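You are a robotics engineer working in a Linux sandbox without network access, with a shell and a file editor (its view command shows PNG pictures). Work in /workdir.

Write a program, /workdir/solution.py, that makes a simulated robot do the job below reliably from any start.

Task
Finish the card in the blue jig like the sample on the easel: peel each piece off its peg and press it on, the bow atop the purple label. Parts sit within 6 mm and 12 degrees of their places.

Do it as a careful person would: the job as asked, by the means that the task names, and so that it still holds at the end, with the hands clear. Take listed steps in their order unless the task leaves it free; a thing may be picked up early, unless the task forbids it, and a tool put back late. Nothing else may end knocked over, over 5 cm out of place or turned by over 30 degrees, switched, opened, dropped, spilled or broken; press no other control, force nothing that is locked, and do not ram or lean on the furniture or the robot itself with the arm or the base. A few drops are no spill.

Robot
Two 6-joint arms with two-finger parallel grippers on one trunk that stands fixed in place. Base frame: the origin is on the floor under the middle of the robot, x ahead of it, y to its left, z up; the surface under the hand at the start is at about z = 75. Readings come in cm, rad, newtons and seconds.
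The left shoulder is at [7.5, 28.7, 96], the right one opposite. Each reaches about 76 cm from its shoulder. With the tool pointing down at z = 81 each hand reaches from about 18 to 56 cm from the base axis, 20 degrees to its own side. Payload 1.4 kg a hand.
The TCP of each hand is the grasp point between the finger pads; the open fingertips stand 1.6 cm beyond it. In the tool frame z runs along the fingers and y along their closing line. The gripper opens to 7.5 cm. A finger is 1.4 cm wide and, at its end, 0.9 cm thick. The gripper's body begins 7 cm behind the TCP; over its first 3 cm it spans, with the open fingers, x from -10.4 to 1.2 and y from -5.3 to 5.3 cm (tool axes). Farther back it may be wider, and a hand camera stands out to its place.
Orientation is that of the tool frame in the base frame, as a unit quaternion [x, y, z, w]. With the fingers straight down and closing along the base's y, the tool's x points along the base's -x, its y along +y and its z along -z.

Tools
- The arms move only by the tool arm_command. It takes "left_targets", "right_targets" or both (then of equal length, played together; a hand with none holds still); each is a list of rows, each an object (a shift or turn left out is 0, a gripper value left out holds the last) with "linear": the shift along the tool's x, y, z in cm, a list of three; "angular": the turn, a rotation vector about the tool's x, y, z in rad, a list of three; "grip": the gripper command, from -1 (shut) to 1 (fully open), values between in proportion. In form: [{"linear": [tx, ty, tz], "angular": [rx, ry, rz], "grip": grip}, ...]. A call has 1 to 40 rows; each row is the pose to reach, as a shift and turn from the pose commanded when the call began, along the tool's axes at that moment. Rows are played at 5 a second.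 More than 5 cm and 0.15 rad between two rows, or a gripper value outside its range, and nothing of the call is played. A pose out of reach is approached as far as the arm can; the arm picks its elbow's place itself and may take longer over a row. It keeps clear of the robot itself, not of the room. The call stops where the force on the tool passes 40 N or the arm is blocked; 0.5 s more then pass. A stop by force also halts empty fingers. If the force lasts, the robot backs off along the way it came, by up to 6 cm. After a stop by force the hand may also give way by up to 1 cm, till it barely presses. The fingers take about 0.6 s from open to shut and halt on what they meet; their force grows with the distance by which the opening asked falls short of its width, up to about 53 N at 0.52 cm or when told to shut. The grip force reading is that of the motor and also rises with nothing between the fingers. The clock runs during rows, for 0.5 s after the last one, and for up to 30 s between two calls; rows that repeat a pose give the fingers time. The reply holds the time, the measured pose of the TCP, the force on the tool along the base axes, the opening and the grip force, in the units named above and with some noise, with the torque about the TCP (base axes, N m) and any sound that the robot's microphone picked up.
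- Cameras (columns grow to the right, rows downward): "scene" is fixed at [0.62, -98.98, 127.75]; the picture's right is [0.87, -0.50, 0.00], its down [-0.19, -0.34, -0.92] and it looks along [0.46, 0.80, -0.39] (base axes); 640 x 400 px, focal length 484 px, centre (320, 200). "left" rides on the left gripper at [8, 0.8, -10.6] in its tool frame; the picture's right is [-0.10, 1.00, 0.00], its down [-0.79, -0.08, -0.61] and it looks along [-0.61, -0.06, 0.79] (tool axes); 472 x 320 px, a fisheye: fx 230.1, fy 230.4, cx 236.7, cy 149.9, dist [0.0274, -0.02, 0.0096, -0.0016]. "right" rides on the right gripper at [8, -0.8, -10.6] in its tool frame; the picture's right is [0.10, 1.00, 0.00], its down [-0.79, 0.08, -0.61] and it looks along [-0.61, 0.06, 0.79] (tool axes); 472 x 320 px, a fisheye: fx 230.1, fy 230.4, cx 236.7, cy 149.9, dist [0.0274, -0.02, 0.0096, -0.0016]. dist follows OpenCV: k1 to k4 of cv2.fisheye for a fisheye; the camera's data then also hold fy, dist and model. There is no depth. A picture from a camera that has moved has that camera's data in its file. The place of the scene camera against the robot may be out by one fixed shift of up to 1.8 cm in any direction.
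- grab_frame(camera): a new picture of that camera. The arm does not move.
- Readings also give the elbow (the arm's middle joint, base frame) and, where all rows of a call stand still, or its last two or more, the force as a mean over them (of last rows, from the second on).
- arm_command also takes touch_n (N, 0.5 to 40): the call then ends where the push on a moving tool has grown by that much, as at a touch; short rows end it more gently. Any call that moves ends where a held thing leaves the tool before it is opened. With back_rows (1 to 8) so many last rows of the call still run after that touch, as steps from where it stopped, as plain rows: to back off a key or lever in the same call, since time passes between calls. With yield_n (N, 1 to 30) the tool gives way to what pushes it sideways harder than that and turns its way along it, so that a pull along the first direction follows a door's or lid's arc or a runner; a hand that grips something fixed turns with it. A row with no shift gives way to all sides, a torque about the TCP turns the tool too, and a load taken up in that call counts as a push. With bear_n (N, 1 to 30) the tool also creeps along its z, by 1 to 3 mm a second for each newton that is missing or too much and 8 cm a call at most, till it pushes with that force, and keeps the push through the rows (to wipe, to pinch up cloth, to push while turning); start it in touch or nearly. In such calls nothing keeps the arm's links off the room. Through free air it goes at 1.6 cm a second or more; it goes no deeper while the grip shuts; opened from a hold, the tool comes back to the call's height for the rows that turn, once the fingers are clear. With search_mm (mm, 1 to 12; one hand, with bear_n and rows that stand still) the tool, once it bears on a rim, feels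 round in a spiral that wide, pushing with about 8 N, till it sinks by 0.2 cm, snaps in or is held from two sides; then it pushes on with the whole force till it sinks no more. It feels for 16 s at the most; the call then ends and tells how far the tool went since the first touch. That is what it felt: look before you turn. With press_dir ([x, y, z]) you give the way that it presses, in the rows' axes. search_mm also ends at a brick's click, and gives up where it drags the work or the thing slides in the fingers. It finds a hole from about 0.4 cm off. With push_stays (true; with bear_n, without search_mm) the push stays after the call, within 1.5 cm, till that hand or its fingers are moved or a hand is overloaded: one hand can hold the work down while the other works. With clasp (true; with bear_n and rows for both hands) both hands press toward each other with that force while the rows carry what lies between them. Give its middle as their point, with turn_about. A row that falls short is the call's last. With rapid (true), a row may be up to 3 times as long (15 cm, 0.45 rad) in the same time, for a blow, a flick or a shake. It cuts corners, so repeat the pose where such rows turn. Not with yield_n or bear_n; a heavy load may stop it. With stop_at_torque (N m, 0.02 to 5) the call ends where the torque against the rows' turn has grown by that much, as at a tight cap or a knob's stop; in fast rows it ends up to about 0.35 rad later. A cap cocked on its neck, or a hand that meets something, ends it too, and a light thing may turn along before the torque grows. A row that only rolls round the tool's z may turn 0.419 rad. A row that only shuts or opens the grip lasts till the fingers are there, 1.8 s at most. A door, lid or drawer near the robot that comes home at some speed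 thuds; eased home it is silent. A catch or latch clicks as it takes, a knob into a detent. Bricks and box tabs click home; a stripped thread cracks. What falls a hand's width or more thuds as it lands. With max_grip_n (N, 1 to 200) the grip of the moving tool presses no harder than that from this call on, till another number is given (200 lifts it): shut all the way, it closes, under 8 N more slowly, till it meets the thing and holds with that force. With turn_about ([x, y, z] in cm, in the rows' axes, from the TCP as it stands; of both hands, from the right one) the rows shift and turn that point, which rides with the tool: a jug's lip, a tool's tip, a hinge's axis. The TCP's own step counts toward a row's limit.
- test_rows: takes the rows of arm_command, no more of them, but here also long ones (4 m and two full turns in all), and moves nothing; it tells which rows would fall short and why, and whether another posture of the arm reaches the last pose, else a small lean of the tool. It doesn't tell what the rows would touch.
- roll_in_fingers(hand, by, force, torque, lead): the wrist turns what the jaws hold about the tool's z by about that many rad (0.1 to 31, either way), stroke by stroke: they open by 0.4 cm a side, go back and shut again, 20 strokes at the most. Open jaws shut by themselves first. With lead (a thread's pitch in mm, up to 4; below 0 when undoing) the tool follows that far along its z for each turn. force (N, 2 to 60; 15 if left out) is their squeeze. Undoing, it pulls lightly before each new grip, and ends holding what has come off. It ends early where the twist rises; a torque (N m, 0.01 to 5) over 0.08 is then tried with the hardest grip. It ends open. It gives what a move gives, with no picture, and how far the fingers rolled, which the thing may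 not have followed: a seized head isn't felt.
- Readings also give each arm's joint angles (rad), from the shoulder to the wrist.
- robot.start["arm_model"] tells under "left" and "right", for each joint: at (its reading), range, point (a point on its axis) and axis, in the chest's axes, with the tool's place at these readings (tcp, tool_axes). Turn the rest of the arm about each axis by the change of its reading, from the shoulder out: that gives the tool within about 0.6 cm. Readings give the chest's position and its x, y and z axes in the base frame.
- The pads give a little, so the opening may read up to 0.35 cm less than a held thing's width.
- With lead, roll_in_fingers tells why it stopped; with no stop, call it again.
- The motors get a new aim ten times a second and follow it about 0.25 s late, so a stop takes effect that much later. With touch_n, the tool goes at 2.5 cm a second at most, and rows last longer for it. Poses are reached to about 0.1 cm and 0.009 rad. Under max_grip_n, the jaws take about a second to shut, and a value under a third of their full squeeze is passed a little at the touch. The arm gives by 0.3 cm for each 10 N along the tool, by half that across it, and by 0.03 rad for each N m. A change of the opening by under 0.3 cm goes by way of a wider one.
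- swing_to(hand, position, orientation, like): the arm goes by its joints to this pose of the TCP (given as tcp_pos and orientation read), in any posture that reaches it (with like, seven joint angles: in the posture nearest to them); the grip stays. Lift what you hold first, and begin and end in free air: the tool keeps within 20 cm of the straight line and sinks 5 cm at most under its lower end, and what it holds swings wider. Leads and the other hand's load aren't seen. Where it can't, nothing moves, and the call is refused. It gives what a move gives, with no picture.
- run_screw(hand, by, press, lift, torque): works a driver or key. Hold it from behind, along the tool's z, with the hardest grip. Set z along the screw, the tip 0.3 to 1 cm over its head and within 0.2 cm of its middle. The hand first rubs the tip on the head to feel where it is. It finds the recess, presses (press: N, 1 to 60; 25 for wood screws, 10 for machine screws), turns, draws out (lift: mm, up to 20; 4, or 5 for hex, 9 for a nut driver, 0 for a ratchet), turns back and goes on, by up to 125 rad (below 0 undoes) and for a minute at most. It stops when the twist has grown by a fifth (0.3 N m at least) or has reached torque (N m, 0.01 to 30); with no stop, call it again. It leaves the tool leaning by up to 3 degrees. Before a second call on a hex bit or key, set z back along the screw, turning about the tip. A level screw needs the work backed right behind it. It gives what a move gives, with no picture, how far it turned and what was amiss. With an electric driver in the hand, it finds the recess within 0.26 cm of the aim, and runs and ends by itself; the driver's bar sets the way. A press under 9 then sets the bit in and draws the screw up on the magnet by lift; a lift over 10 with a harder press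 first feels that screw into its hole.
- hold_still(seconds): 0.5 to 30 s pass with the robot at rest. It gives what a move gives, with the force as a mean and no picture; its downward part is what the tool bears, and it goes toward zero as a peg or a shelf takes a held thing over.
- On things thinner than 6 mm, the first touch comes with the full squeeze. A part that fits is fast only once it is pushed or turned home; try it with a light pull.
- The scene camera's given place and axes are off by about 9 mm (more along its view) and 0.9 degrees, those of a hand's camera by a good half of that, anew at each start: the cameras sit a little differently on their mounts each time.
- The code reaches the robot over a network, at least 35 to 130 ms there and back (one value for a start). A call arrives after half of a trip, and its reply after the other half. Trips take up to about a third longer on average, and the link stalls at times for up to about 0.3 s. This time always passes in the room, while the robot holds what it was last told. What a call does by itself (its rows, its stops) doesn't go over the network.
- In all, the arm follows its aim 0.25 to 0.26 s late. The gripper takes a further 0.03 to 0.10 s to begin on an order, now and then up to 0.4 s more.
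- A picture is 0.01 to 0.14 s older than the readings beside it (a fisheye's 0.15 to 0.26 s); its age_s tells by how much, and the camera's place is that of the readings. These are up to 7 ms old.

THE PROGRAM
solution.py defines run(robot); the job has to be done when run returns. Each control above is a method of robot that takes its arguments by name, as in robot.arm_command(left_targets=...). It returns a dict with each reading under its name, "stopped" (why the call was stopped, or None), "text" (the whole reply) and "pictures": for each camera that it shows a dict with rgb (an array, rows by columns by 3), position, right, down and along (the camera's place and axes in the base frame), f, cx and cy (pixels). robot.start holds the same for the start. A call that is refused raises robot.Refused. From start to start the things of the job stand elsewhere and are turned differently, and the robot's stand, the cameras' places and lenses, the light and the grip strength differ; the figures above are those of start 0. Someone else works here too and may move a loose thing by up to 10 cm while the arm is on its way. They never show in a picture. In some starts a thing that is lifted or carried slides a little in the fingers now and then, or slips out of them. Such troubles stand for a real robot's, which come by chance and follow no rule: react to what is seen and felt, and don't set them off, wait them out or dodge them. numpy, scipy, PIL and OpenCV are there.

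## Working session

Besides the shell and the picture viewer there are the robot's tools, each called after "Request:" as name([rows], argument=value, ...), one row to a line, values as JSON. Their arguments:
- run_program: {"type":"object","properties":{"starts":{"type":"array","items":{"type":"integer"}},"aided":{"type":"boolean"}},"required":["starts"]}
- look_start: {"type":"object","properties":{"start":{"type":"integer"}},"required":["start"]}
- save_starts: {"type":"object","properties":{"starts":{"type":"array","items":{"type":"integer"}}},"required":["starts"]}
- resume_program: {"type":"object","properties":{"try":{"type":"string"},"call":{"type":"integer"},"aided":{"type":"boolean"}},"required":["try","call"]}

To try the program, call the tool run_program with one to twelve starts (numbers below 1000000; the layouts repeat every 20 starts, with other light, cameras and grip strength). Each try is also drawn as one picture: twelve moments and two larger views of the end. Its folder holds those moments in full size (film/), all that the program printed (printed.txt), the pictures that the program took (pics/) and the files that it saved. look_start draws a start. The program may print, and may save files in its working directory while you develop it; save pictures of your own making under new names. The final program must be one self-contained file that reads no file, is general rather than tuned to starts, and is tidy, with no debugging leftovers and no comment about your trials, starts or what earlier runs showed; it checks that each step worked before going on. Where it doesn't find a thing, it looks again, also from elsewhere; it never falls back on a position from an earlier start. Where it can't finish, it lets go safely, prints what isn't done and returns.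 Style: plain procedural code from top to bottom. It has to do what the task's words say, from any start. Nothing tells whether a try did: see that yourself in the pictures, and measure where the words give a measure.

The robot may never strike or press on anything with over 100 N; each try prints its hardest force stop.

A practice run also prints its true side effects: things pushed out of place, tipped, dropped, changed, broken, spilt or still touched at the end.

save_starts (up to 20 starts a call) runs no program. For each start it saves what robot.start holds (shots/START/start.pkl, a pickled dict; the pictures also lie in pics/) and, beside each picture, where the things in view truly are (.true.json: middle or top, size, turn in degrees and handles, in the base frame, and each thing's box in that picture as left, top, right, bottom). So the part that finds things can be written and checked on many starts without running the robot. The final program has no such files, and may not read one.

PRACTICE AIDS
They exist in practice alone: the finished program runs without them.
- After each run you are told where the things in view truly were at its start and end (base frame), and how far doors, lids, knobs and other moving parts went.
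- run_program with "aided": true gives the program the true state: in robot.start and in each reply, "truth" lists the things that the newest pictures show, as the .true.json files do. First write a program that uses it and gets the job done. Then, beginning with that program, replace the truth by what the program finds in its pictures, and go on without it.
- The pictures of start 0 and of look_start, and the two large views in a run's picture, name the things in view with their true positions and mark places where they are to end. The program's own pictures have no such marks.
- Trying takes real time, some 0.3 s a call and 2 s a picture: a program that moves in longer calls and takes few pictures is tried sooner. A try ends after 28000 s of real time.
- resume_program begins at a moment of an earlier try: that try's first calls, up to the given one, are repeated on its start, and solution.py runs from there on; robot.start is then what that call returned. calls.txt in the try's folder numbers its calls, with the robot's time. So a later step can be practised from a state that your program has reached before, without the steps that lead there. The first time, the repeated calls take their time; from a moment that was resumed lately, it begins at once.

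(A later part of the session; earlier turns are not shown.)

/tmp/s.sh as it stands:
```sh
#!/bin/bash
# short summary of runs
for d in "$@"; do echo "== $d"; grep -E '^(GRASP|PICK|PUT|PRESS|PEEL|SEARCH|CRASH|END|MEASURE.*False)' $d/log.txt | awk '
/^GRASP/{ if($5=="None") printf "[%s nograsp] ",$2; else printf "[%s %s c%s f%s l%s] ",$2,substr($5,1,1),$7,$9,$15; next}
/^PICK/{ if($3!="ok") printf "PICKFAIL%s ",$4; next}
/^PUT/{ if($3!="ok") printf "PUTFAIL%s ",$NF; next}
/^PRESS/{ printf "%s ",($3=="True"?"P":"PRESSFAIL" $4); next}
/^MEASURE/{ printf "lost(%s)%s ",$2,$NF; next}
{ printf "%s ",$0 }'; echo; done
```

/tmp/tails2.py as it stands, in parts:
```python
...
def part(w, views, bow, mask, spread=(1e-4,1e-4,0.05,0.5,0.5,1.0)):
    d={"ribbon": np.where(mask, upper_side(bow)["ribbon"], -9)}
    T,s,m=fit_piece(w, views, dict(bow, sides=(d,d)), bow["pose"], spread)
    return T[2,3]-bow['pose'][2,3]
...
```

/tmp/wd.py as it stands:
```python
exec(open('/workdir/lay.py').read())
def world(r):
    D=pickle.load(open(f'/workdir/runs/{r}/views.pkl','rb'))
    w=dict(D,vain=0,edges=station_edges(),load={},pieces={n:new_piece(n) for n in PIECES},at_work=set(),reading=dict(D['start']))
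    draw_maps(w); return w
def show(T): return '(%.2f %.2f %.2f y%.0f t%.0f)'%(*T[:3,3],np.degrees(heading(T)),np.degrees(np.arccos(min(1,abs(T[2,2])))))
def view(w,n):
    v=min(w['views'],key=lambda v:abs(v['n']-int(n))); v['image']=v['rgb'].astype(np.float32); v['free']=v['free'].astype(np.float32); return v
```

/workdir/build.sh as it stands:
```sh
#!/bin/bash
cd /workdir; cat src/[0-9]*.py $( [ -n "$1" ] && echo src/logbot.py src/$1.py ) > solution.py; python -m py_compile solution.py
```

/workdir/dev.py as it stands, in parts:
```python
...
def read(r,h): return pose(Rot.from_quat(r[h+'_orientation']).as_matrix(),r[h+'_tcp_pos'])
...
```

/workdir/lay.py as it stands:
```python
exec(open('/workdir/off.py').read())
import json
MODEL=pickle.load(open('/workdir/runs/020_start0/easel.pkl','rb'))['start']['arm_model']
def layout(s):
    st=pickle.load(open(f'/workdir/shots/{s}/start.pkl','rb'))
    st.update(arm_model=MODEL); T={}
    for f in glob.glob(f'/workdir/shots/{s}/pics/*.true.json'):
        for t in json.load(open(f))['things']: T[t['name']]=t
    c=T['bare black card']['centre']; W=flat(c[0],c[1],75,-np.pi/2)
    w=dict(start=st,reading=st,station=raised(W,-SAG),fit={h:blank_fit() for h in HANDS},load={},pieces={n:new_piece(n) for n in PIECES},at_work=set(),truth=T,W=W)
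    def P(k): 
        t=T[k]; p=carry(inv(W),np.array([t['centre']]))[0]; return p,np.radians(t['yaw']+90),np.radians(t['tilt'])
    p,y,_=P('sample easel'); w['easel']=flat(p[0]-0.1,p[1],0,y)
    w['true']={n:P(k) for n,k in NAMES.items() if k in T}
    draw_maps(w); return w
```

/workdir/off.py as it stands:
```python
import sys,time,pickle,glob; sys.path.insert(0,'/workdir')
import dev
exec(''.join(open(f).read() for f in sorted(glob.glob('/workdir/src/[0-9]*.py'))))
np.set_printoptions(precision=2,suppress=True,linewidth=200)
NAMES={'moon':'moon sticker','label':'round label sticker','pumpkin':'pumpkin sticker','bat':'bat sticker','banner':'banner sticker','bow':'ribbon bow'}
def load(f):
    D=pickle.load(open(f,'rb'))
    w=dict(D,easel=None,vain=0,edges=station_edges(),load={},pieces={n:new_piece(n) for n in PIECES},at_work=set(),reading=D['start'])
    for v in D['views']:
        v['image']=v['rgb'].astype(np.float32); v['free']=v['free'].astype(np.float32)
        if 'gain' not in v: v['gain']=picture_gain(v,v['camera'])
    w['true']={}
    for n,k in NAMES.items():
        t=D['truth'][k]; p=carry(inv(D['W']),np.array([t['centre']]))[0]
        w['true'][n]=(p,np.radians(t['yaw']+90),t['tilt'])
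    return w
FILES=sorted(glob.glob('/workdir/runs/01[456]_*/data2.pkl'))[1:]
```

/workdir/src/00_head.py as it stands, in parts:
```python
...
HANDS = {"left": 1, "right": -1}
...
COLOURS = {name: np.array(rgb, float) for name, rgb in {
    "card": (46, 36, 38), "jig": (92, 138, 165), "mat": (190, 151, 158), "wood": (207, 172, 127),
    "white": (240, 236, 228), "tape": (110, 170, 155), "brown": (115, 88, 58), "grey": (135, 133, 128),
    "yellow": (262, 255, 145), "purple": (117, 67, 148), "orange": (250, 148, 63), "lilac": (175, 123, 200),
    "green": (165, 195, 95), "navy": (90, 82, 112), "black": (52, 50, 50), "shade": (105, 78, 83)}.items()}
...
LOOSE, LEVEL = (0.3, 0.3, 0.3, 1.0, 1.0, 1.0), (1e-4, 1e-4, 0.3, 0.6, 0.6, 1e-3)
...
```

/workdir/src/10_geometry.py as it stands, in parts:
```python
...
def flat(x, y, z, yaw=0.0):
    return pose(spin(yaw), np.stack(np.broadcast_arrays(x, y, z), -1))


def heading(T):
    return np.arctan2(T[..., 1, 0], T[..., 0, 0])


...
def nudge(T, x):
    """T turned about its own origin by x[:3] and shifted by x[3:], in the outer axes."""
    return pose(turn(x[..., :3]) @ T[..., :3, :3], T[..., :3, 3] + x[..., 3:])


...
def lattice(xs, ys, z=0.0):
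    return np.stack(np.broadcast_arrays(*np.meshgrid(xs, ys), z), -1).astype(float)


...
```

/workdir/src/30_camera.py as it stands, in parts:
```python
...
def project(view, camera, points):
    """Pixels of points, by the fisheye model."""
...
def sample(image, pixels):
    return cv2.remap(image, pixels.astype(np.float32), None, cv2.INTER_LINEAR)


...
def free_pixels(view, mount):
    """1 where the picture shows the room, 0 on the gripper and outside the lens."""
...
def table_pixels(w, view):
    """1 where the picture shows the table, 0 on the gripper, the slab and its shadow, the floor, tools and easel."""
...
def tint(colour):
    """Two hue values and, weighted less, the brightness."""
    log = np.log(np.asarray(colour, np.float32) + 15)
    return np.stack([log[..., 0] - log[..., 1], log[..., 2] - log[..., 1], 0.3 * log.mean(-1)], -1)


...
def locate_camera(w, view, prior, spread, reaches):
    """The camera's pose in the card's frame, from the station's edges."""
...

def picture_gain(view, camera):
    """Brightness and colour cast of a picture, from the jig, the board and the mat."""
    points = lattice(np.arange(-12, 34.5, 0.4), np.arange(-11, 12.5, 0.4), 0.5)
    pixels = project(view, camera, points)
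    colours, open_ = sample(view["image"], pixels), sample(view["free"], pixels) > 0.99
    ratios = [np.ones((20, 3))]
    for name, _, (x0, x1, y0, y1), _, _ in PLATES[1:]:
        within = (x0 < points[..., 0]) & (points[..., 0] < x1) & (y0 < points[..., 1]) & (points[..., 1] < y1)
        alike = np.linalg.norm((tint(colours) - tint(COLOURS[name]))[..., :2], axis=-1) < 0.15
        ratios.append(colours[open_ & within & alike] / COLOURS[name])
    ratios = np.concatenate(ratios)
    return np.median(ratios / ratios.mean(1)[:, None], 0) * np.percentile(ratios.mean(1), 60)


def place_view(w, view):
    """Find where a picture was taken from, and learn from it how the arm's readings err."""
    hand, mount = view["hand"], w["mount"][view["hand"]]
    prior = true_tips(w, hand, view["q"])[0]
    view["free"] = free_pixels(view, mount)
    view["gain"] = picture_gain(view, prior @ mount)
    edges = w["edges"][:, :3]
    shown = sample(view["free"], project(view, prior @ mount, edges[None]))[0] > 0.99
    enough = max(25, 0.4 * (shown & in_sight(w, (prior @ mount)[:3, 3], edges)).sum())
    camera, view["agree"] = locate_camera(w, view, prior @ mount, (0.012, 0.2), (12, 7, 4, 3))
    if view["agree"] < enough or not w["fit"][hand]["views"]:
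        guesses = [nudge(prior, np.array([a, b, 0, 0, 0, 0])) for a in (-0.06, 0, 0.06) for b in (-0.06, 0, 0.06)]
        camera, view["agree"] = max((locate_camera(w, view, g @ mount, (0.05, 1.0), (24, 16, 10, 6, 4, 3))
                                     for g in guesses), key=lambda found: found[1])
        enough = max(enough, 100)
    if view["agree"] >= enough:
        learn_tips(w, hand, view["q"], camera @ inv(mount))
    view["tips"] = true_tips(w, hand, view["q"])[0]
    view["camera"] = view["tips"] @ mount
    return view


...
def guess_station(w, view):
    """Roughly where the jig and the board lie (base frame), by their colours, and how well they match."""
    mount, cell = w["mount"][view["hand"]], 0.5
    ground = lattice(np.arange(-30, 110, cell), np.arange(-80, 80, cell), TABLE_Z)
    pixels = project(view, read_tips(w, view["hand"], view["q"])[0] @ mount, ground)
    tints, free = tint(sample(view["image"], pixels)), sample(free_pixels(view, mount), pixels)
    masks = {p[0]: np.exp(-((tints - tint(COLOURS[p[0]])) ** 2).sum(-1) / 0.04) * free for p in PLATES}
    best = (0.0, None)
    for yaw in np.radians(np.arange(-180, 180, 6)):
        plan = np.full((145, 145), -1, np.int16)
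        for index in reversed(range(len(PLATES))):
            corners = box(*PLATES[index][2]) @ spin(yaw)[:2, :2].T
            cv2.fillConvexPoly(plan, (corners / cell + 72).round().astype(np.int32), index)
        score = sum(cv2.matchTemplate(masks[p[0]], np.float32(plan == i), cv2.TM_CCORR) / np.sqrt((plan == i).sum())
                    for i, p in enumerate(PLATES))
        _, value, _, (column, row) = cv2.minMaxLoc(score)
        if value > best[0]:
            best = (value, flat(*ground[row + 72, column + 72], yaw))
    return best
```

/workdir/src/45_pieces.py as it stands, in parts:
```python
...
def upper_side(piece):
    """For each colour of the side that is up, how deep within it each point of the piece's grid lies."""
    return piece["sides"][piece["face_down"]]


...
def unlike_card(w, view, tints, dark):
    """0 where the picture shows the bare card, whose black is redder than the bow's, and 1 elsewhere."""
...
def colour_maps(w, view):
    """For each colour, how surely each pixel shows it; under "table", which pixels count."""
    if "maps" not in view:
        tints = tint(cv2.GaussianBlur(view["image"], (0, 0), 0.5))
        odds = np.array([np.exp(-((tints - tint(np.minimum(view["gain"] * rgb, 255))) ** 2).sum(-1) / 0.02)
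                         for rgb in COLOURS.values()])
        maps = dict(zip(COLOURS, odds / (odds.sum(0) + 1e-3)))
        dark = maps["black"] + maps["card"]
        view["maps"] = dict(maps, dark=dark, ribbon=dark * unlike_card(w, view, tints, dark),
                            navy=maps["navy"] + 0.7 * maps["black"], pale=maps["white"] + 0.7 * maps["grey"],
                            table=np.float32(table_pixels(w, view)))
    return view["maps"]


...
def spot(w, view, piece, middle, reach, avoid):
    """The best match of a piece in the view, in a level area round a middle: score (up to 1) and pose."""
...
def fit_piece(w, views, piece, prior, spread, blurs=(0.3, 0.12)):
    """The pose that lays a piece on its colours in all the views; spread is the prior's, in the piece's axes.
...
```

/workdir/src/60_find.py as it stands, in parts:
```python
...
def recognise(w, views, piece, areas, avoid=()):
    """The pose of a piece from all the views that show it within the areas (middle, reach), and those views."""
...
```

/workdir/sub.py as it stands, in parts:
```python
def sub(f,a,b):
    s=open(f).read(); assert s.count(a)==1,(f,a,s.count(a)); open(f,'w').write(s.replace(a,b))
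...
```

```bash
cd /workdir; /tmp/s.sh runs/064_*; grep -H -E '^MEASURE.*False' runs/064_*/log.txt | cut -c10-120; grep -H -E '^MEASURE.*True' runs/064_*/log.txt | awk '$(NF-2)<1.5 && $(NF-2)>0.3' | cut -c10-150
```

```text
== runs/064_start206
SEARCH ['bat', 'banner', 'pumpkin', 'moon', 'label', 'bow'] [bat l c5.7 f1 l0] lost(bat)#63 SEARCH ['bat'] [banner l c1.1 f1 l0] lost(bat)#140 SEARCH ['bat'] [banner l c0.7 f1 l0] PEEL True lost(bat)#228 P [pumpkin r c3.9 f1 l0] P [moon r c0.8 f1 l0] P [label r c0.8 f1 l0] P [bow r c1.2 f1 l9] P SEARCH ['bat'] SEARCH ['bat'] lost(bat)#524 SEARCH ['bat'] SEARCH ['bat'] lost(bat)#581 SEARCH ['bat'] END calls 624 t 1412.0 real 1248 
== runs/064_start208
SEARCH ['bat', 'banner', 'pumpkin', 'moon', 'label', 'bow'] [bat l c2.4 f1 l0] [bat l c0.5 f1 l0] PEEL True lost(bat)#106 SEARCH ['bat'] [banner l c11.2 f0 l27] SEARCH ['bat'] P [banner l c0.8 f1 l0] P [pumpkin r c12.0 f0 l-3] PICKFAIL#292 [pumpkin r c10.7 f0 l19] [pumpkin l c2.0 f1 l0] P [moon l c5.1 f1 l19] P [label l c2.9 f1 l9] P [bow l c8.3 f0 l9] [bow l c0.3 f1 l0] PUTFAIL#550 [bow l c0.8 f1 l0] P P P P END calls 645 t 1367.9 real 1168 
== runs/064_start216
SEARCH ['bat', 'banner', 'pumpkin', 'moon', 'label', 'bow'] [bat r c5.7 f0 l0] [bat l c0.8 f1 l0] P [banner r c6.7 f0 l0] [banner l c1.4 f1 l0] P [pumpkin l c2.8 f1 l0] PEEL True P [moon r c12.1 f0 l29] [moon l c1.2 f1 l0] P [label l c0.7 f1 l0] P [bow r c5.0 f0 l0] [bow l c0.7 f1 l0] PUTFAIL#462 [bow l c7.3 f1 l0] PICKFAIL#485 [bow l c9.2 f1 l0] P P P P END calls 586 t 1227.8 real 1039 
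== runs/064_start218
SEARCH ['bat', 'banner', 'pumpkin', 'moon', 'label', 'bow'] [bat l c2.3 f1 l10] P [pumpkin l c1.4 f1 l0] PEEL True P SEARCH ['label'] lost(banner)#147 [banner r c5.7 f1 l9] P [moon r c5.0 f0 l0] [moon l c0.6 f1 l0] P [label r c6.1 f0 l0] [label l c0.5 f1 l0] P [bow l c4.3 f1 l19] [bow l c2.0 f1 l0] PEEL True [bow l c2.0 f1 l0] PEEL True P P P P END calls 539 t 1073.1 real 950 
start206/log.txt:MEASURE bat try 2 False None true(2.1 -1.9 1.0 y0 t0)  #63
start206/log.txt:MEASURE bat try 3 False None true(2.1 -1.9 1.0 y0 t0)  #140
start206/log.txt:MEASURE bat try 4 False None true(2.1 -1.9 1.0 y0 t0)  #228
start206/log.txt:MEASURE bat try 5 False None true(2.2 -1.9 1.0 y0 t0)  #524
start206/log.txt:MEASURE bat try 6 False None true(2.2 -1.9 1.0 y0 t0)  #581
start208/log.txt:MEASURE bat try 3 False None true(2.0 -1.9 1.0 y-1 t0)  #106
start218/log.txt:MEASURE banner try 1 False (44.60 -1.48 0.40 y74 t0) true(44.7 -1.4 0.2 y74 t0)  #147
start206/log.txt:MEASURE banner try 2 True (1.47 -4.59 1.20 y-2 t0) true(1.5 -4.6 1.0 y-2 t0) miss 0.63 2 #183
start208/log.txt:MEASURE bat try 2 True (1.79 -2.18 1.20 y-10 t0) true(1.8 -2.2 1.0 y-10 t0) miss 0.38 10 #63
start218/log.txt:MEASURE bow try 2 True (0.24 3.45 1.88 y-4 t0) true(0.2 3.5 2.0 y-4 t0) miss 0.50 4 #402
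start218/log.txt:MEASURE bow try 3 True (0.31 3.63 1.88 y-14 t0) true(0.3 3.7 2.0 y-15 t0) miss 0.32 14 #444
```

```bash
cd /workdir; ./build.sh; cat > /tmp/t.py <<'E'
exec(open('/tmp/wd.py').read())
rows=[]
for r,ns,T in [('064_start206',(60,63,137,140),flat(2.1,-1.9,1.2,0)),('064_start208',(103,106),flat(2.0,-1.9,1.2,0)),('062_start116',(95,98),flat(2.05,-2.2,1.2,0))]:
    w=world(r); p=w['pieces']['bat']
    for n in ns:
        v=view(w,n); M=colour_maps(w,v); T2,s,m=fit_piece(w,[v],p,T,LOOSE); sc=spot(w,v,p,T[:3,3],(3,3),[])[0]
        pts=lattice(np.arange(-3,3,0.035),np.arange(2,-2,-0.035)); px=project(v,v['camera'],pts@T2[:3,:3].T+T2[:3,3])
        im=sample(v['image'],px); d=cv2.resize(upper_side(p)['navy'][::-1][16:57,6:67],im.shape[1::-1])
        print(r,v['n'],v['hand'],show(T2),s,m,'spot %.2f'%sc,'gain',v['gain'],'inside',np.median(im[d>0.25],0)/v['gain'],'outside',np.median(im[d<-0.5],0)/v['gain'])
        raw=M['navy']-0.7*M['black']
        rows.append(np.hstack([im[...,::-1]]+[np.dstack([sample(np.float32(x),px)*255]*3) for x in (M['navy'],raw,M['black'],M['card'],M['grey'],M['shade'],M['purple'])]))
cv2.imwrite('/tmp/v.png',np.vstack(rows).clip(0,255).astype(np.uint8))
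E
python /tmp/t.py
```

```text
064_start206 60 left (2.18 -1.90 0.75 y-0 t6) [1.] [0.83] spot 0.05 gain [0.76 0.7  0.69] inside [136.34 104.97 125.41] outside [68.76 45.34 42.64]
064_start206 63 left (2.02 -1.73 0.91 y-1 t12) [1.] [0.87] spot 0.14 gain [1.14 1.07 1.01] inside [110.63  84.75 105.99] outside [52.6  33.22 32.46]
064_start206 137 left (2.06 -1.80 0.89 y1 t2) [1.] [0.81] spot 0.06 gain [0.91 0.87 0.87] inside [114.32  84.43  99.35] outside [55.07 33.47 30.51]
064_start206 140 left (2.20 -1.78 1.01 y-0 t6) [1.] [0.81] spot 0.05 gain [0.88 0.81 0.83] inside [106.32  81.76  91.24] outside [54.75 36.   31.47]
064_start208 103 left (2.02 -1.79 1.19 y-1 t15) [1.] [0.92] spot 0.30 gain [0.98 0.95 0.93] inside [ 93.11  84.36 110.03] outside [43.18 34.07 35.17]
064_start208 106 left (2.05 -1.85 1.02 y-1 t10) [1.] [0.92] spot 0.22 gain [0.95 0.93 0.9 ] inside [73.84 66.09 84.72] outside [39.36 31.95 32.62]
062_start116 95 left (2.05 -2.20 1.16 y-2 t11) [1.] [0.93] spot 0.36 gain [1.06 1.05 1.08] inside [ 87.92  80.91 105.38] outside [42.89 33.89 35.34]
062_start116 98 left (2.04 -2.21 1.09 y-2 t7) [1.] [0.9] spot 0.24 gain [1.   0.99 1.02] inside [60.64 54.87 70.18] outside [30.47 25.24 25.71]
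```

View /tmp/v.png

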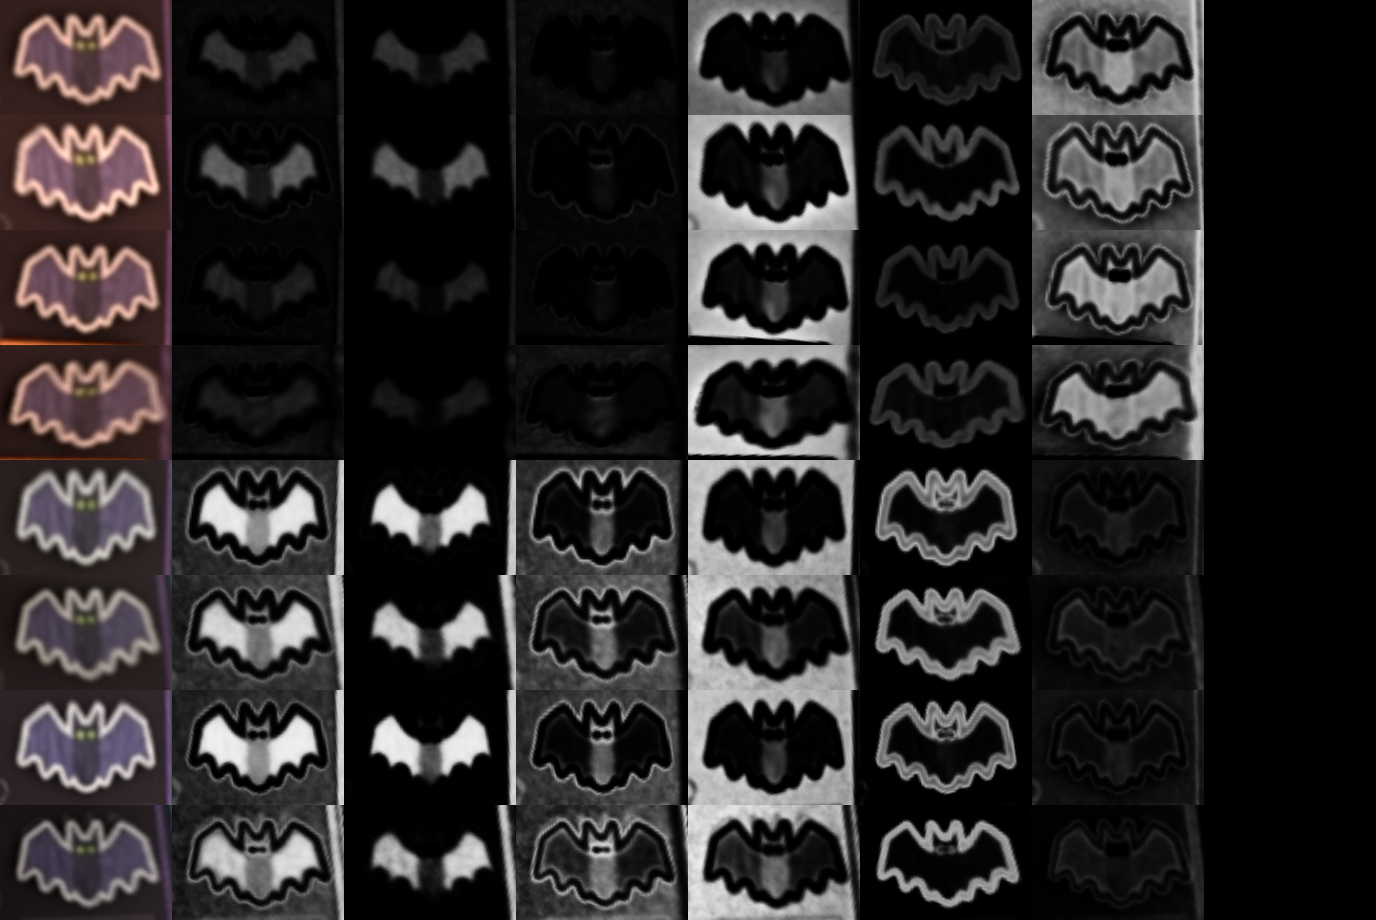

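Request:
save_starts(starts=[1000,1001,1002,1003,1004,1005,1006,1007,1008,1009,1010,1011,1012,1013,1014,1015,1016,1017,1018,1019])

```text
shots/1000: start.pkl, pics/000_scene.true.json, pics/000_right.true.json, pics/000_left.true.json
shots/1001: start.pkl, pics/000_scene.true.json, pics/000_right.true.json, pics/000_left.true.json
shots/1002: start.pkl, pics/000_scene.true.json, pics/000_right.true.json, pics/000_left.true.json
shots/1003: start.pkl, pics/000_scene.true.json, pics/000_right.true.json, pics/000_left.true.json
shots/1004: start.pkl, pics/000_scene.true.json, pics/000_right.true.json, pics/000_left.true.json
shots/1005: start.pkl, pics/000_scene.true.json, pics/000_right.true.json, pics/000_left.true.json
shots/1006: start.pkl, pics/000_scene.true.json, pics/000_right.true.json, pics/000_left.true.json
shots/1007: start.pkl, pics/000_scene.true.json, pics/000_right.true.json, pics/000_left.true.json
shots/1008: start.pkl, pics/000_scene.true.json, pics/000_right.true.json, pics/000_left.true.json
shots/1009: start.pkl, pics/000_scene.true.json, pics/000_right.true.json, pics/000_left.true.json
shots/1010: start.pkl, pics/000_scene.true.json, pics/000_right.true.json, pics/000_left.true.json
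shots/1011: start.pkl, pics/000_scene.true.json, pics/000_right.true.json, pics/000_left.true.json
shots/1012: start.pkl, pics/000_scene.true.json, pics/000_right.true.json, pics/000_left.true.json
shots/1013: start.pkl, pics/000_scene.true.json, pics/000_right.true.json, pics/000_left.true.json
shots/1014: start.pkl, pics/000_scene.true.json, pics/000_right.true.json, pics/000_left.true.json
shots/1015: start.pkl, pics/000_scene.true.json, pics/000_right.true.json, pics/000_left.true.json
shots/1016: start.pkl, pics/000_scene.true.json, pics/000_right.true.json, pics/000_left.true.json
shots/1017: start.pkl, pics/000_scene.true.json, pics/000_right.true.json, pics/000_left.true.json
shots/1018: start.pkl, pics/000_scene.true.json, pics/000_right.true.json, pics/000_left.true.json
shots/1019: start.pkl, pics/000_scene.true.json, pics/000_right.true.json, pics/000_left.true.json
```

Request:
save_starts(starts=[1020,1021,1022,1023,1024,1025,1026,1027,1028,1029,1030,1031,1032,1033,1034,1035,1036,1037,1038,1039])

```text
shots/1020: start.pkl, pics/000_scene.true.json, pics/000_right.true.json, pics/000_left.true.json
shots/1021: start.pkl, pics/000_scene.true.json, pics/000_right.true.json, pics/000_left.true.json
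shots/1022: start.pkl, pics/000_scene.true.json, pics/000_right.true.json, pics/000_left.true.json
shots/1023: start.pkl, pics/000_scene.true.json, pics/000_right.true.json, pics/000_left.true.json
shots/1024: start.pkl, pics/000_scene.true.json, pics/000_right.true.json, pics/000_left.true.json
shots/1025: start.pkl, pics/000_scene.true.json, pics/000_right.true.json, pics/000_left.true.json
shots/1026: start.pkl, pics/000_scene.true.json, pics/000_right.true.json, pics/000_left.true.json
shots/1027: start.pkl, pics/000_scene.true.json, pics/000_right.true.json, pics/000_left.true.json
shots/1028: start.pkl, pics/000_scene.true.json, pics/000_right.true.json, pics/000_left.true.json
shots/1029: start.pkl, pics/000_scene.true.json, pics/000_right.true.json, pics/000_left.true.json
shots/1030: start.pkl, pics/000_scene.true.json, pics/000_right.true.json, pics/000_left.true.json
shots/1031: start.pkl, pics/000_scene.true.json, pics/000_right.true.json, pics/000_left.true.json
shots/1032: start.pkl, pics/000_scene.true.json, pics/000_right.true.json, pics/000_left.true.json
shots/1033: start.pkl, pics/000_scene.true.json, pics/000_right.true.json, pics/000_left.true.json
shots/1034: start.pkl, pics/000_scene.true.json, pics/000_right.true.json, pics/000_left.true.json
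shots/1035: start.pkl, pics/000_scene.true.json, pics/000_right.true.json, pics/000_left.true.json
shots/1036: start.pkl, pics/000_scene.true.json, pics/000_right.true.json, pics/000_left.true.json
shots/1037: start.pkl, pics/000_scene.true.json, pics/000_right.true.json, pics/000_left.true.json
shots/1038: start.pkl, pics/000_scene.true.json, pics/000_right.true.json, pics/000_left.true.json
shots/1039: start.pkl, pics/000_scene.true.json, pics/000_right.true.json, pics/000_left.true.json
```

Request:
save_starts(starts=[1040,1041,1042,1043,1044,1045,1046,1047,1048,1049,1050,1051,1052,1053,1054,1055,1056,1057,1058,1059])

```text
shots/1040: start.pkl, pics/000_scene.true.json, pics/000_right.true.json, pics/000_left.true.json
shots/1041: start.pkl, pics/000_scene.true.json, pics/000_right.true.json, pics/000_left.true.json
shots/1042: start.pkl, pics/000_scene.true.json, pics/000_right.true.json, pics/000_left.true.json
shots/1043: start.pkl, pics/000_scene.true.json, pics/000_right.true.json, pics/000_left.true.json
shots/1044: start.pkl, pics/000_scene.true.json, pics/000_right.true.json, pics/000_left.true.json
shots/1045: start.pkl, pics/000_scene.true.json, pics/000_right.true.json, pics/000_left.true.json
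shots/1046: start.pkl, pics/000_scene.true.json, pics/000_right.true.json, pics/000_left.true.json
shots/1047: start.pkl, pics/000_scene.true.json, pics/000_right.true.json, pics/000_left.true.json
shots/1048: start.pkl, pics/000_scene.true.json, pics/000_right.true.json, pics/000_left.true.json
shots/1049: start.pkl, pics/000_scene.true.json, pics/000_right.true.json, pics/000_left.true.json
shots/1050: start.pkl, pics/000_scene.true.json, pics/000_right.true.json, pics/000_left.true.json
shots/1051: start.pkl, pics/000_scene.true.json, pics/000_right.true.json, pics/000_left.true.json
shots/1052: start.pkl, pics/000_scene.true.json, pics/000_right.true.json, pics/000_left.true.json
shots/1053: start.pkl, pics/000_scene.true.json, pics/000_right.true.json, pics/000_left.true.json
shots/1054: start.pkl, pics/000_scene.true.json, pics/000_right.true.json, pics/000_left.true.json
shots/1055: start.pkl, pics/000_scene.true.json, pics/000_right.true.json, pics/000_left.true.json
shots/1056: start.pkl, pics/000_scene.true.json, pics/000_right.true.json, pics/000_left.true.json
shots/1057: start.pkl, pics/000_scene.true.json, pics/000_right.true.json, pics/000_left.true.json
shots/1058: start.pkl, pics/000_scene.true.json, pics/000_right.true.json, pics/000_left.true.json
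shots/1059: start.pkl, pics/000_scene.true.json, pics/000_right.true.json, pics/000_left.true.json
```

```bash
cd /workdir; cat > /tmp/cast.py <<'E'
exec(open('/tmp/wd.py').read())
import os
w0=world('064_start206')
def body_colour(im):
    return np.median(im[255:300,170:300].reshape(-1,3),0)
def sharp(im):
    g=im.mean(2)[120:235,130:340]; gx=np.abs(cv2.Sobel(g,cv2.CV_32F,1,0,ksize=1))/2
    rng=cv2.dilate(g,np.ones((1,11)))-cv2.erode(g,np.ones((1,11))); ok=(rng>90)&(gx>=cv2.dilate(gx,np.ones((1,7))))
    return 1/(np.sqrt(2*np.pi)*np.percentile((gx/np.maximum(rng,1))[ok],80)) if ok.sum()>10 else 0
def grain(im):
    p=im[262:292,190:280]; return 1.48*np.median(np.abs(p-cv2.GaussianBlur(p,(0,0),1.5)))
if __name__=='__main__':
  out=[];ims=[]
  for d in sorted(glob.glob('shots/*'),key=lambda d:int(d[6:])):
    for h in HANDS:
        im=cv2.imread(f'{d}/pics/000_{h}.png')[...,::-1].astype(np.float32); c=body_colour(im)
        out.append((np.log(c[0]/c[1]),np.log(c[2]/c[1]),c.mean(),sharp(im),grain(im),np.percentile(im.mean(2),85),int(d[6:]),HANDS[h])); ims.append(im)
  o=np.array(out); print(len(o)); print(np.percentile(o[:,:6],[0,2,10,50,90,98,100],axis=0))
  for r in ['064_start206','064_start208','062_start116']:
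    w=world(r)
    for h in HANDS:
        vs=[v for v in w['views'] if v['hand']==h][:12]
        a=np.array([(*np.log(c[[0,2]]/c[1]),c.mean(),sharp(im),grain(im),*np.log(v['gain'][[0,2]]/v['gain'][1]),v['gain'].mean()) for v in vs for im in [v['rgb'].astype(np.float32)] for c in [body_colour(im)]])
        print(r,h,np.median(a,0),a.std(0)[[0,1,5,6]])
  pick=[o[:,0].argmax(),o[:,0].argmin(),o[:,1].argmax(),o[:,1].argmin(),o[:,2].argmax(),o[:,2].argmin(),o[:,3].argmax(),o[:,4].argmax()]
  print(o[pick][:,6:].T)
  cv2.imwrite('/tmp/v.png',cv2.resize(np.vstack([np.hstack([ims[i] for i in pick[k:k+4]]) for k in (0,4)]),None,fx=0.7,fy=0.7,interpolation=cv2.INTER_AREA)[...,::-1])
E
python /tmp/cast.py
```

```text
160
[[ -0.05  -0.42  33.83   0.8    1.6  167.  ]
 [ -0.04  -0.13  34.69   0.8    1.72 183.77]
 [ -0.02  -0.1   39.     0.85   2.21 202.87]
 [  0.04  -0.04  49.83   0.98   3.51 235.  ]
 [  0.1    0.03  65.43   1.16   4.7  254.  ]
 [  0.12   0.06  75.49   1.25   5.83 254.67]
 [  0.17   0.09 139.67   1.26   7.2  255.  ]]
064_start206 left [ 0.29 -0.14 51.33  1.17  2.61  0.07 -0.02  1.  ] [0.03 0.02 0.01 0.04]
064_start206 right [ 0.02 -0.03 35.17  1.24  1.66 -0.01  0.01  0.84] [0.01 0.02 0.01 0.01]
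064_start208 left [ 0.1  -0.08 37.33  1.26  1.68  0.03 -0.03  0.84] [0.02 0.02 0.02 0.01]
064_start208 right [ 0.1  -0.11 38.67  0.84  1.95  0.06 -0.08  0.81] [0.02 0.02 0.01 0.02]
062_start116 left [ 0.06  0.   42.    1.1   3.7   0.01  0.03  1.04] [0.03 0.02 0.01 0.01]
062_start116 right [ 0.02  0.02 41.5   0.96  2.29 -0.01  0.03  0.86] [0.02 0.02 0.01 0.01]
[[1013. 1028. 1015. 1030. 1017.    2. 1008. 1037.]
 [  -1.    1.    1.   -1.    1.    1.    1.    1.]][ WARN:0@6.878] global loadsave.cpp:1063 imwrite_ Unsupported depth image for selected encoder is fallbacked to CV_8U.
```

View /tmp/v.png

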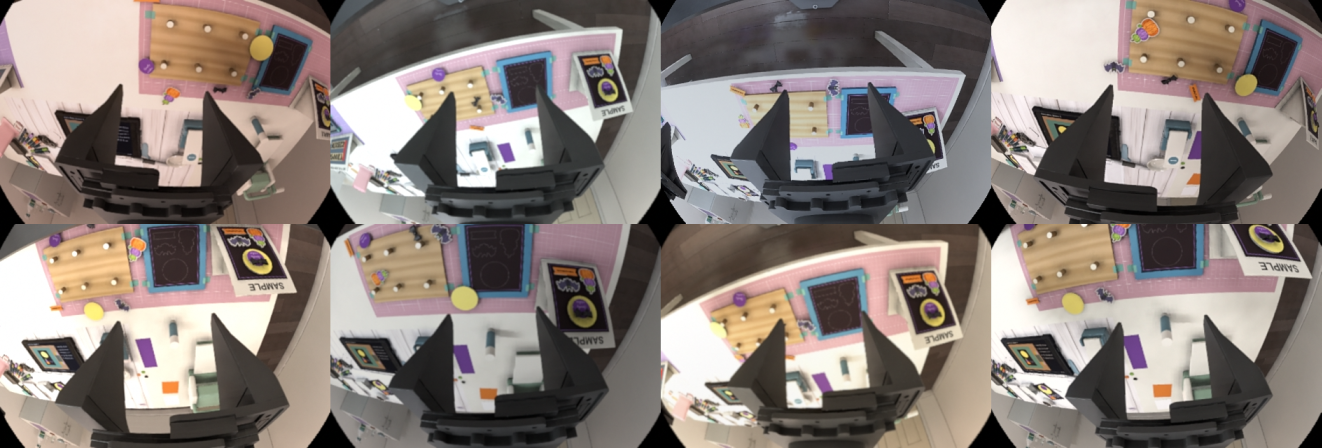

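```bash
cd /workdir; cat lay.py | head -12; cat > /tmp/stress.py <<'E'
import sys,os
os.environ['OMP_NUM_THREADS']=os.environ['OPENBLAS_NUM_THREADS']='1'
exec(open('/tmp/wd.py').read())
import re,collections,multiprocessing as mp
cv2.setNumThreads(1)
PERT={'none':([1,1,1],0),'warm':([1.22,0.95,0.85],0),'cold':([0.85,1,1.18],0),'green':([0.88,1.08,0.92],0),'mag':([1.1,0.9,1.1],0),'blur':([1,1,1],0.9),'dark':([.68,.68,.68],0.5),'bright':([1.3,1.3,1.3],0.5)}
def events(pat):
    E=[]
    for f in sorted(glob.glob('runs/%s/views.pkl'%pat)):
        r=f.split('/')[1]; last={}
        for l in open(f.replace('views.pkl','log.txt')):
            m=re.match(r'MEASURE (\w+) try \d+ (\w+) .*true\((\S+) (\S+) (\S+) y(\S+) t(\S+)\).*#(\d+)',l)
            if m and float(m[7])<15 and (m[2]=='True' or r[:3]=='064' and m[1]=='bat'): E.append((r,m[1],*map(float,m.groups()[2:7]),int(m[8])))
    return E
def spoil(w,v,key):
    g,s=PERT[key]; v={k:x for k,x in v.items() if k!='maps'}
    im=v['rgb'].astype(np.float32)
    if s: im=cv2.GaussianBlur(im,(0,0),s)
    if key!='none':
        cast=np.median(im[v['free']<0.5].reshape(-1,3)[::7],0); cast=cast/cast.mean()
        g=np.array(g)/(cast/[1.02,1,.98] if s==0 else 1)
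        im=np.where(im.min(2,keepdims=True)>250,255*np.minimum(1.05*g,1),im*g)
    v['image']=im.clip(0,255).astype(np.float32)
    if 'colour_cast' in globals(): v['gain']=colour_cast(v)
    v['gain']=picture_gain(v,nudge(v['camera'],np.array([0.005,0,0,0.1,0.1,0])))
    v['agree2']=locate_camera(w,v,nudge(v['camera'],np.array([0.005,0,0,0.1,0.1,0])),(0.012,0.2),(12,7,4,3))[1]
    return v
def job(a):
    r,E,keys=a; w=world(r); out=[]
    for _,n,x,y,z,yaw,t,c in E:
        vs=[view(w,v['n']) for v in w['views'] if v['n']<=c][-2:]
        w['pieces']={k:dict(p,pose=None,pressed=False) for k,p in w['pieces'].items()}; p=w['pieces'][n]
        for b in p['base']:
            if abs(x)<3 and z>1.2: w['pieces'][b].update(pose=w['pieces'][b]['goal'],pressed=True)
        T=flat(x,y,z+(0.2 if n!='bow' else -0.12),np.radians(yaw))
        for k in keys:
            p['pose']=T@flat(0.2,0.1,0,0.05)
            ws=[spoil(w,v,k) for v in vs]
            F,good=recognise(w,ws,p,[(p['pose'][:3,3],(3,3))])
            sc=[spot(w,v,p,T[:3,3],(1,1),[])[0] for v in ws]; m=fit_piece(w,ws,p,T if F is None else F,LOOSE)[2]
            e=(9,999) if F is None else (np.hypot(F[0,3]-x,F[1,3]-y),0 if n=='moon' else abs((np.degrees(heading(F))-yaw+180)%360-180))
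            out.append((n+('*' if abs(x)<5.4 and abs(y)<7 else ''),k,len(good),*e,max(sc),max(m),min(v['agree2']/max(v['agree'],1) for v in ws),r,c))
        for v in vs: v.pop('image',None)
    return out
if __name__=='__main__':
    E=events(sys.argv[1]); step=int(sys.argv[2]); keys=sys.argv[3].split(',') if sys.argv[3]!='all' else list(PERT)
    if len(sys.argv)>4: E=[e for e in E if e[1] in sys.argv[4]]
    E=E[::step]; R=collections.defaultdict(list)
    for e in E: R[e[0]].append(e)
    O=sum(mp.Pool(2).map(job,[(r,v,keys) for r,v in R.items()],1),[]); pickle.dump(O,open('/tmp/stress.pkl','wb'))
    print(len(E),'events; cells: lost/one-view, p10 spot, p10 match, max err')
    print(' '*12+''.join('%-22s'%k for k in keys))
    for n in sorted({o[0] for o in O}):
        line=''
        for k in keys:
            a=np.array([o[2:8] for o in O if o[0]==n and o[1]==k]); ok=a[:,0]>0
            line+='%-22s'%('%d/%d %.2f %.2f %.2f%s'%((~ok).sum(),(a[:,0]==1).sum(),np.percentile(a[:,3],10),np.percentile(a[:,4],10),a[ok,1].max() if ok.any() else 0,'!' if (a[ok,2]>8).any() else ''))
        print('%-8s%3d '%(n,len(a))+line)
    print('agree p5    '+''.join('%-22.2f'%np.percentile([o[7] for o in O if o[1]==k],5) for k in keys))
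E
time python /tmp/stress.py '06[124]*' 3 all
```

```text
exec(open('/workdir/off.py').read())
import json
MODEL=pickle.load(open('/workdir/runs/020_start0/easel.pkl','rb'))['start']['arm_model']
def layout(s):
    st=pickle.load(open(f'/workdir/shots/{s}/start.pkl','rb'))
    st.update(arm_model=MODEL); T={}
    for f in glob.glob(f'/workdir/shots/{s}/pics/*.true.json'):
        for t in json.load(open(f))['things']: T[t['name']]=t
    c=T['bare black card']['centre']; W=flat(c[0],c[1],75,-np.pi/2)
    w=dict(start=st,reading=st,station=raised(W,-SAG),fit={h:blank_fit() for h in HANDS},load={},pieces={n:new_piece(n) for n in PIECES},at_work=set(),truth=T,W=W)
    def P(k): 
        t=T[k]; p=carry(inv(W),np.array([t['centre']]))[0]; return p,np.radians(t['yaw']+90),np.radians(t['tilt'])
64 events; cells: lost/one-view, p10 spot, p10 match, max err
            none                  warm                  cold                  green                 mag                   blur                  dark                  bright                
banner    4 0/0 0.79 0.98 0.12    0/0 0.80 0.98 0.11    1/1 0.28 0.97 0.06    0/0 0.73 0.98 0.10    0/0 0.59 0.99 0.08    0/0 0.77 0.98 0.12    0/0 0.79 0.98 0.11    0/0 0.78 0.98 0.11    
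banner*   3 0/0 0.93 0.98 0.10    0/0 0.92 0.98 0.09    1/0 0.30 0.97 0.14    0/1 0.83 0.97 0.13    1/2 0.15 0.96 0.05    0/0 0.97 0.98 0.10    0/0 0.94 0.98 0.10    0/0 0.91 0.98 0.09    
bat       4 0/0 0.61 0.96 0.04    3/0 0.14 0.95 0.02    0/1 0.62 0.92 0.04    0/0 0.34 0.95 0.06    0/4 0.60 0.85 0.05    0/0 0.58 0.95 0.04    0/0 0.56 0.96 0.04    0/0 0.61 0.96 0.04    
bat*      8 3/0 0.17 0.93 0.11    7/0 0.08 0.91 0.06    5/0 0.03 0.86 0.10    8/0 -0.02 0.87 0.00   5/1 0.14 0.72 0.21    4/0 0.15 0.93 0.11    8/0 0.20 0.92 0.00    2/0 0.20 0.93 0.11    
bow      12 0/1 0.59 0.91 0.18    1/1 0.54 0.89 0.17    2/2 0.32 0.82 0.24    2/3 0.46 0.84 0.18    0/5 0.39 0.83 0.36!   0/0 0.58 0.90 0.18    0/1 0.56 0.91 0.18    0/0 0.60 0.91 0.17    
bow*      4 0/0 0.64 0.94 0.16    1/0 0.29 0.93 0.06    1/1 0.30 0.91 0.16    1/1 0.32 0.91 0.16    1/0 0.27 0.90 0.22    0/0 0.63 0.94 0.17    0/0 0.63 0.94 0.17    0/0 0.64 0.94 0.16    
label     5 0/0 0.70 0.96 0.11    0/1 0.64 0.96 0.12    0/0 0.74 0.97 0.11    1/0 0.34 0.94 0.13    0/0 0.83 0.99 0.12    0/0 0.66 0.95 0.12    0/0 0.67 0.96 0.12    0/0 0.70 0.96 0.12    
label*    2 0/0 0.66 0.96 0.12    0/0 0.68 0.97 0.12    0/0 0.75 0.98 0.12    0/0 0.53 0.95 0.12    0/0 0.90 0.99 0.11    0/0 0.62 0.95 0.12    0/0 0.64 0.96 0.12    0/0 0.67 0.96 0.12    
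moon      3 0/0 0.86 0.99 0.03    0/0 0.67 0.98 0.06    0/0 0.80 0.98 0.06    3/0 -0.29 0.81 0.00   3/0 0.02 0.96 0.00    0/0 0.86 0.99 0.03    0/0 0.84 0.99 0.04    0/0 0.82 0.99 0.04    
moon*     7 0/0 0.79 0.97 0.15    0/3 0.62 0.96 0.07    1/0 0.55 0.96 0.07    1/2 0.28 0.92 0.17    3/2 0.07 0.95 0.08    0/0 0.79 0.97 0.16    0/0 0.78 0.97 0.15    0/2 0.60 0.96 0.11    
pumpkin   7 0/0 0.80 0.95 0.07    0/1 0.60 0.92 0.07    0/0 0.76 0.94 0.07    0/4 0.62 0.90 0.13    0/1 0.51 0.87 0.09    0/0 0.79 0.95 0.06    0/0 0.79 0.95 0.06    0/0 0.80 0.95 0.06    
pumpkin*  5 0/0 0.79 0.95 0.06    0/1 0.62 0.90 0.06    0/1 0.66 0.91 0.07    1/1 0.51 0.86 0.07    0/3 0.50 0.90 0.09    0/0 0.76 0.95 0.06    0/0 0.77 0.95 0.06    0/0 0.79 0.95 0.07    
agree p5    0.99                  0.97                  0.95                  0.94                  0.82                  0.97                  0.98                  0.77                  
real	8m55.409s
user	16m56.529s
sys	0m11.797s
```

```bash
cd /workdir; cat > /tmp/p.py <<'E'
from sub import sub
C,P,F='src/30_camera.py','src/45_pieces.py','src/60_find.py'
sub(C,'''def picture_gain(view, camera):''','''def colour_cast(view):
    """A picture's rough colour cast, from the grey of the gripper, which fills the middle of its lower part."""
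    middle = slice(int(view["cx"]) - 110, int(view["cx"]) + 110)
    grey = np.median(view["image"][:, middle][view["free"][:, middle] == 0], 0) / COLOURS["black"]
    return grey / grey.mean()


def picture_gain(view, camera):''')
sub(C,'''    ratios = [np.ones((20, 3))]
''','''    cast = colour_cast(view)
    ratios = [np.tile(cast, (20, 1))]
''')
sub(C,'''tint(colours) - tint(COLOURS[name]))''','''tint(colours) - tint(cast * COLOURS[name]))''')
sub(C,'''    tints, free = tint(sample(view["image"], pixels)), sample(free_pixels(view, mount), pixels)
''','''    view["free"] = free_pixels(view, mount)
    tints, free = tint(sample(view["image"], pixels) / colour_cast(view)), sample(view["free"], pixels)
''')
sub(P,'''        view["maps"] = dict(maps, dark=dark, ribbon=dark * unlike_card(w, view, tints, dark),
                            navy=maps["navy"] + 0.7 * maps["black"], pale=maps["white"] + 0.7 * maps["grey"],
                            table=np.float32(table_pixels(w, view)))
''','''        unlike = unlike_card(w, view, tints, dark)
        view["maps"] = dict(maps, dark=dark, ribbon=dark * unlike, navy=maps["navy"] + 0.7 * maps["black"] * unlike,
                            pale=maps["white"] + 0.7 * maps["grey"], table=np.float32(table_pixels(w, view)))
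''')
E
PYTHONPATH=. python /tmp/p.py && ./build.sh && time python /tmp/stress.py '06[124]*' 3 none,warm,cold,mag,dark,blur
```

```text
64 events; cells: lost/one-view, p10 spot, p10 match, max err
            none                  warm                  cold                  mag                   dark                  blur                  
banner    4 0/0 0.79 0.98 0.12    0/0 0.81 0.98 0.12    0/0 0.78 0.98 0.11    0/0 0.79 0.98 0.12    0/0 0.79 0.98 0.12    0/0 0.77 0.98 0.11    
banner*   3 0/0 0.93 0.98 0.10    0/0 0.91 0.98 0.10    0/0 0.92 0.97 0.11    0/0 0.93 0.98 0.10    0/0 0.94 0.98 0.10    0/0 0.97 0.98 0.10    
bat       4 0/0 0.62 0.95 0.04    0/0 0.62 0.95 0.04    0/0 0.61 0.95 0.04    0/0 0.63 0.96 0.04    0/0 0.57 0.96 0.04    0/0 0.60 0.95 0.05    
bat*      8 0/0 0.39 0.94 0.11    0/0 0.39 0.94 0.11    0/0 0.39 0.94 0.11    0/0 0.40 0.94 0.11    0/0 0.36 0.94 0.10    1/0 0.36 0.94 0.11    
bow      12 0/0 0.59 0.91 0.18    0/1 0.60 0.91 0.17    0/1 0.58 0.91 0.17    0/1 0.60 0.91 0.17    0/0 0.56 0.91 0.18    0/1 0.58 0.90 0.18    
bow*      4 0/0 0.64 0.94 0.16    0/0 0.66 0.94 0.18    0/0 0.63 0.94 0.16    0/0 0.65 0.94 0.17    0/0 0.63 0.94 0.17    0/0 0.63 0.94 0.17    
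label     5 0/0 0.70 0.96 0.11    0/0 0.70 0.96 0.11    0/0 0.70 0.96 0.11    0/0 0.69 0.96 0.12    0/0 0.67 0.96 0.12    0/0 0.66 0.96 0.12    
label*    2 0/0 0.66 0.96 0.12    0/0 0.65 0.96 0.12    0/0 0.66 0.96 0.12    0/0 0.65 0.96 0.12    0/0 0.64 0.96 0.12    0/0 0.62 0.96 0.12    
moon      3 0/0 0.87 0.99 0.03    0/0 0.87 0.99 0.03    0/0 0.86 0.99 0.03    0/0 0.86 0.99 0.03    0/0 0.84 0.99 0.04    0/0 0.86 0.99 0.04    
moon*     7 0/0 0.79 0.97 0.15    0/2 0.70 0.97 0.12    0/0 0.77 0.97 0.16    0/0 0.72 0.96 0.15    0/0 0.78 0.97 0.15    0/0 0.78 0.97 0.16    
pumpkin   7 0/0 0.80 0.95 0.06    0/0 0.79 0.95 0.06    0/0 0.80 0.95 0.06    0/0 0.79 0.95 0.06    0/0 0.79 0.95 0.06    0/0 0.79 0.95 0.06    
pumpkin*  5 0/0 0.79 0.95 0.06    0/0 0.77 0.95 0.06    0/0 0.79 0.95 0.06    0/0 0.78 0.95 0.06    0/0 0.77 0.95 0.06    0/0 0.76 0.95 0.06    
agree p5    0.99                  0.98                  0.96                  0.98                  0.98                  0.97                  
real	5m11.878s
user	9m8.424s
sys	0m8.372s
```

```bash
cd /workdir; cat > /tmp/t.py <<'E'
__name__='x'
exec(open('/tmp/stress.py').read())
O=pickle.load(open('/tmp/stress.pkl','rb'))
print([(o[1],o[2],round(o[5],2),round(o[6],2),o[8:]) for o in O if o[0]=='bat*' and o[1] in('blur','none')])
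rows=[]
for r,ns,T,k in [('064_start206',(60,140),flat(2.1,-1.9,1.2,0),'none'),('064_start208',(103,106),flat(2.0,-1.9,1.2,0),'blur'),('062_start116',(98,),flat(2.05,-2.2,1.2,0),'dark')]:
    w=world(r); p=w['pieces']['bat']
    for n in ns:
        v=spoil(w,view(w,n),k); M=colour_maps(w,v); T2,s,m=fit_piece(w,[v],p,T,LOOSE); sc=spot(w,v,p,T[:3,3],(3,3),[])[0]
        pts=lattice(np.arange(-3,3,0.035),np.arange(2,-2,-0.035)); px=project(v,v['camera'],pts@T2[:3,:3].T+T2[:3,3])
        im=sample(v['image'],px)
        e=[(round(spot(w,v,p,np.array(q),(.5,.5),[])[0],2),*np.round(fit_piece(w,[v],p,flat(*q),LOOSE)[1:],2).ravel()) for q in [(0,3.2,1.2),(-2.5,-3,1.2),(9,0,0.4)]]
        print(r,v['n'],show(T2),s,m,'spot %.2f'%sc,'empty',np.array(e).ravel())
        rows.append(np.hstack([im[...,::-1]]+[np.dstack([sample(np.float32(x),px)*255]*3) for x in (M['navy'],M['black'],M['card'],M['grey'],M['shade'],M['ribbon'])]))
cv2.imwrite('/tmp/v.png',np.vstack(rows).clip(0,255).astype(np.uint8))
E
python /tmp/t.py
```

```text
[('none', 2, 0.54, np.float64(0.95), ('061_start119', 159)), ('blur', 2, 0.48, np.float64(0.94), ('061_start119', 159)), ('none', 2, 0.51, np.float64(0.95), ('061_start126', 101)), ('blur', 2, 0.45, np.float64(0.94), ('061_start126', 101)), ('none', 2, 0.51, np.float64(0.95), ('061_start197', 65)), ('blur', 2, 0.45, np.float64(0.94), ('061_start197', 65)), ('none', 2, 0.5, np.float64(0.95), ('062_start116', 98)), ('blur', 2, 0.45, np.float64(0.94), ('062_start116', 98)), ('none', 2, 0.48, np.float64(0.95), ('064_start206', 63)), ('blur', 2, 0.44, np.float64(0.95), ('064_start206', 63)), ('none', 2, 0.34, np.float64(0.93), ('064_start206', 581)), ('blur', 0, 0.3, np.float64(0.93), ('064_start206', 581)), ('none', 2, 0.41, np.float64(0.94), ('064_start208', 106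)), ('blur', 2, 0.38, np.float64(0.94), ('064_start208', 106)), ('none', 2, 0.47, np.float64(0.94), ('064_start218', 66)), ('blur', 2, 0.43, np.float64(0.94), ('064_start218', 66))]
064_start206 60 (2.13 -1.87 1.03 y-0 t13) [1.] [0.94] spot 0.44 empty [-0.    1.    0.77 -0.    1.    0.69  0.    1.    0.77]
064_start206 140 (2.12 -1.84 1.12 y-0 t2) [1.] [0.93] spot 0.42 empty [-0.    1.    0.77  0.    0.49  0.55  0.    1.    0.78]
064_start208 103 (2.02 -1.78 1.15 y-1 t14) [1.] [0.93] spot 0.38 empty [-0.    1.    0.77 -0.    1.    0.67  0.    1.    0.78]
064_start208 106 (2.08 -1.87 0.94 y-1 t9) [1.] [0.93] spot 0.36 empty [0.   0.49 0.53 0.   0.87 0.72 0.   0.98 0.77]
062_start116 98 (2.05 -2.20 1.10 y-2 t5) [1.] [0.91] spot 0.33 empty [ 0.    0.78  0.69  0.    0.65  0.62 -0.    0.95  0.76]
```

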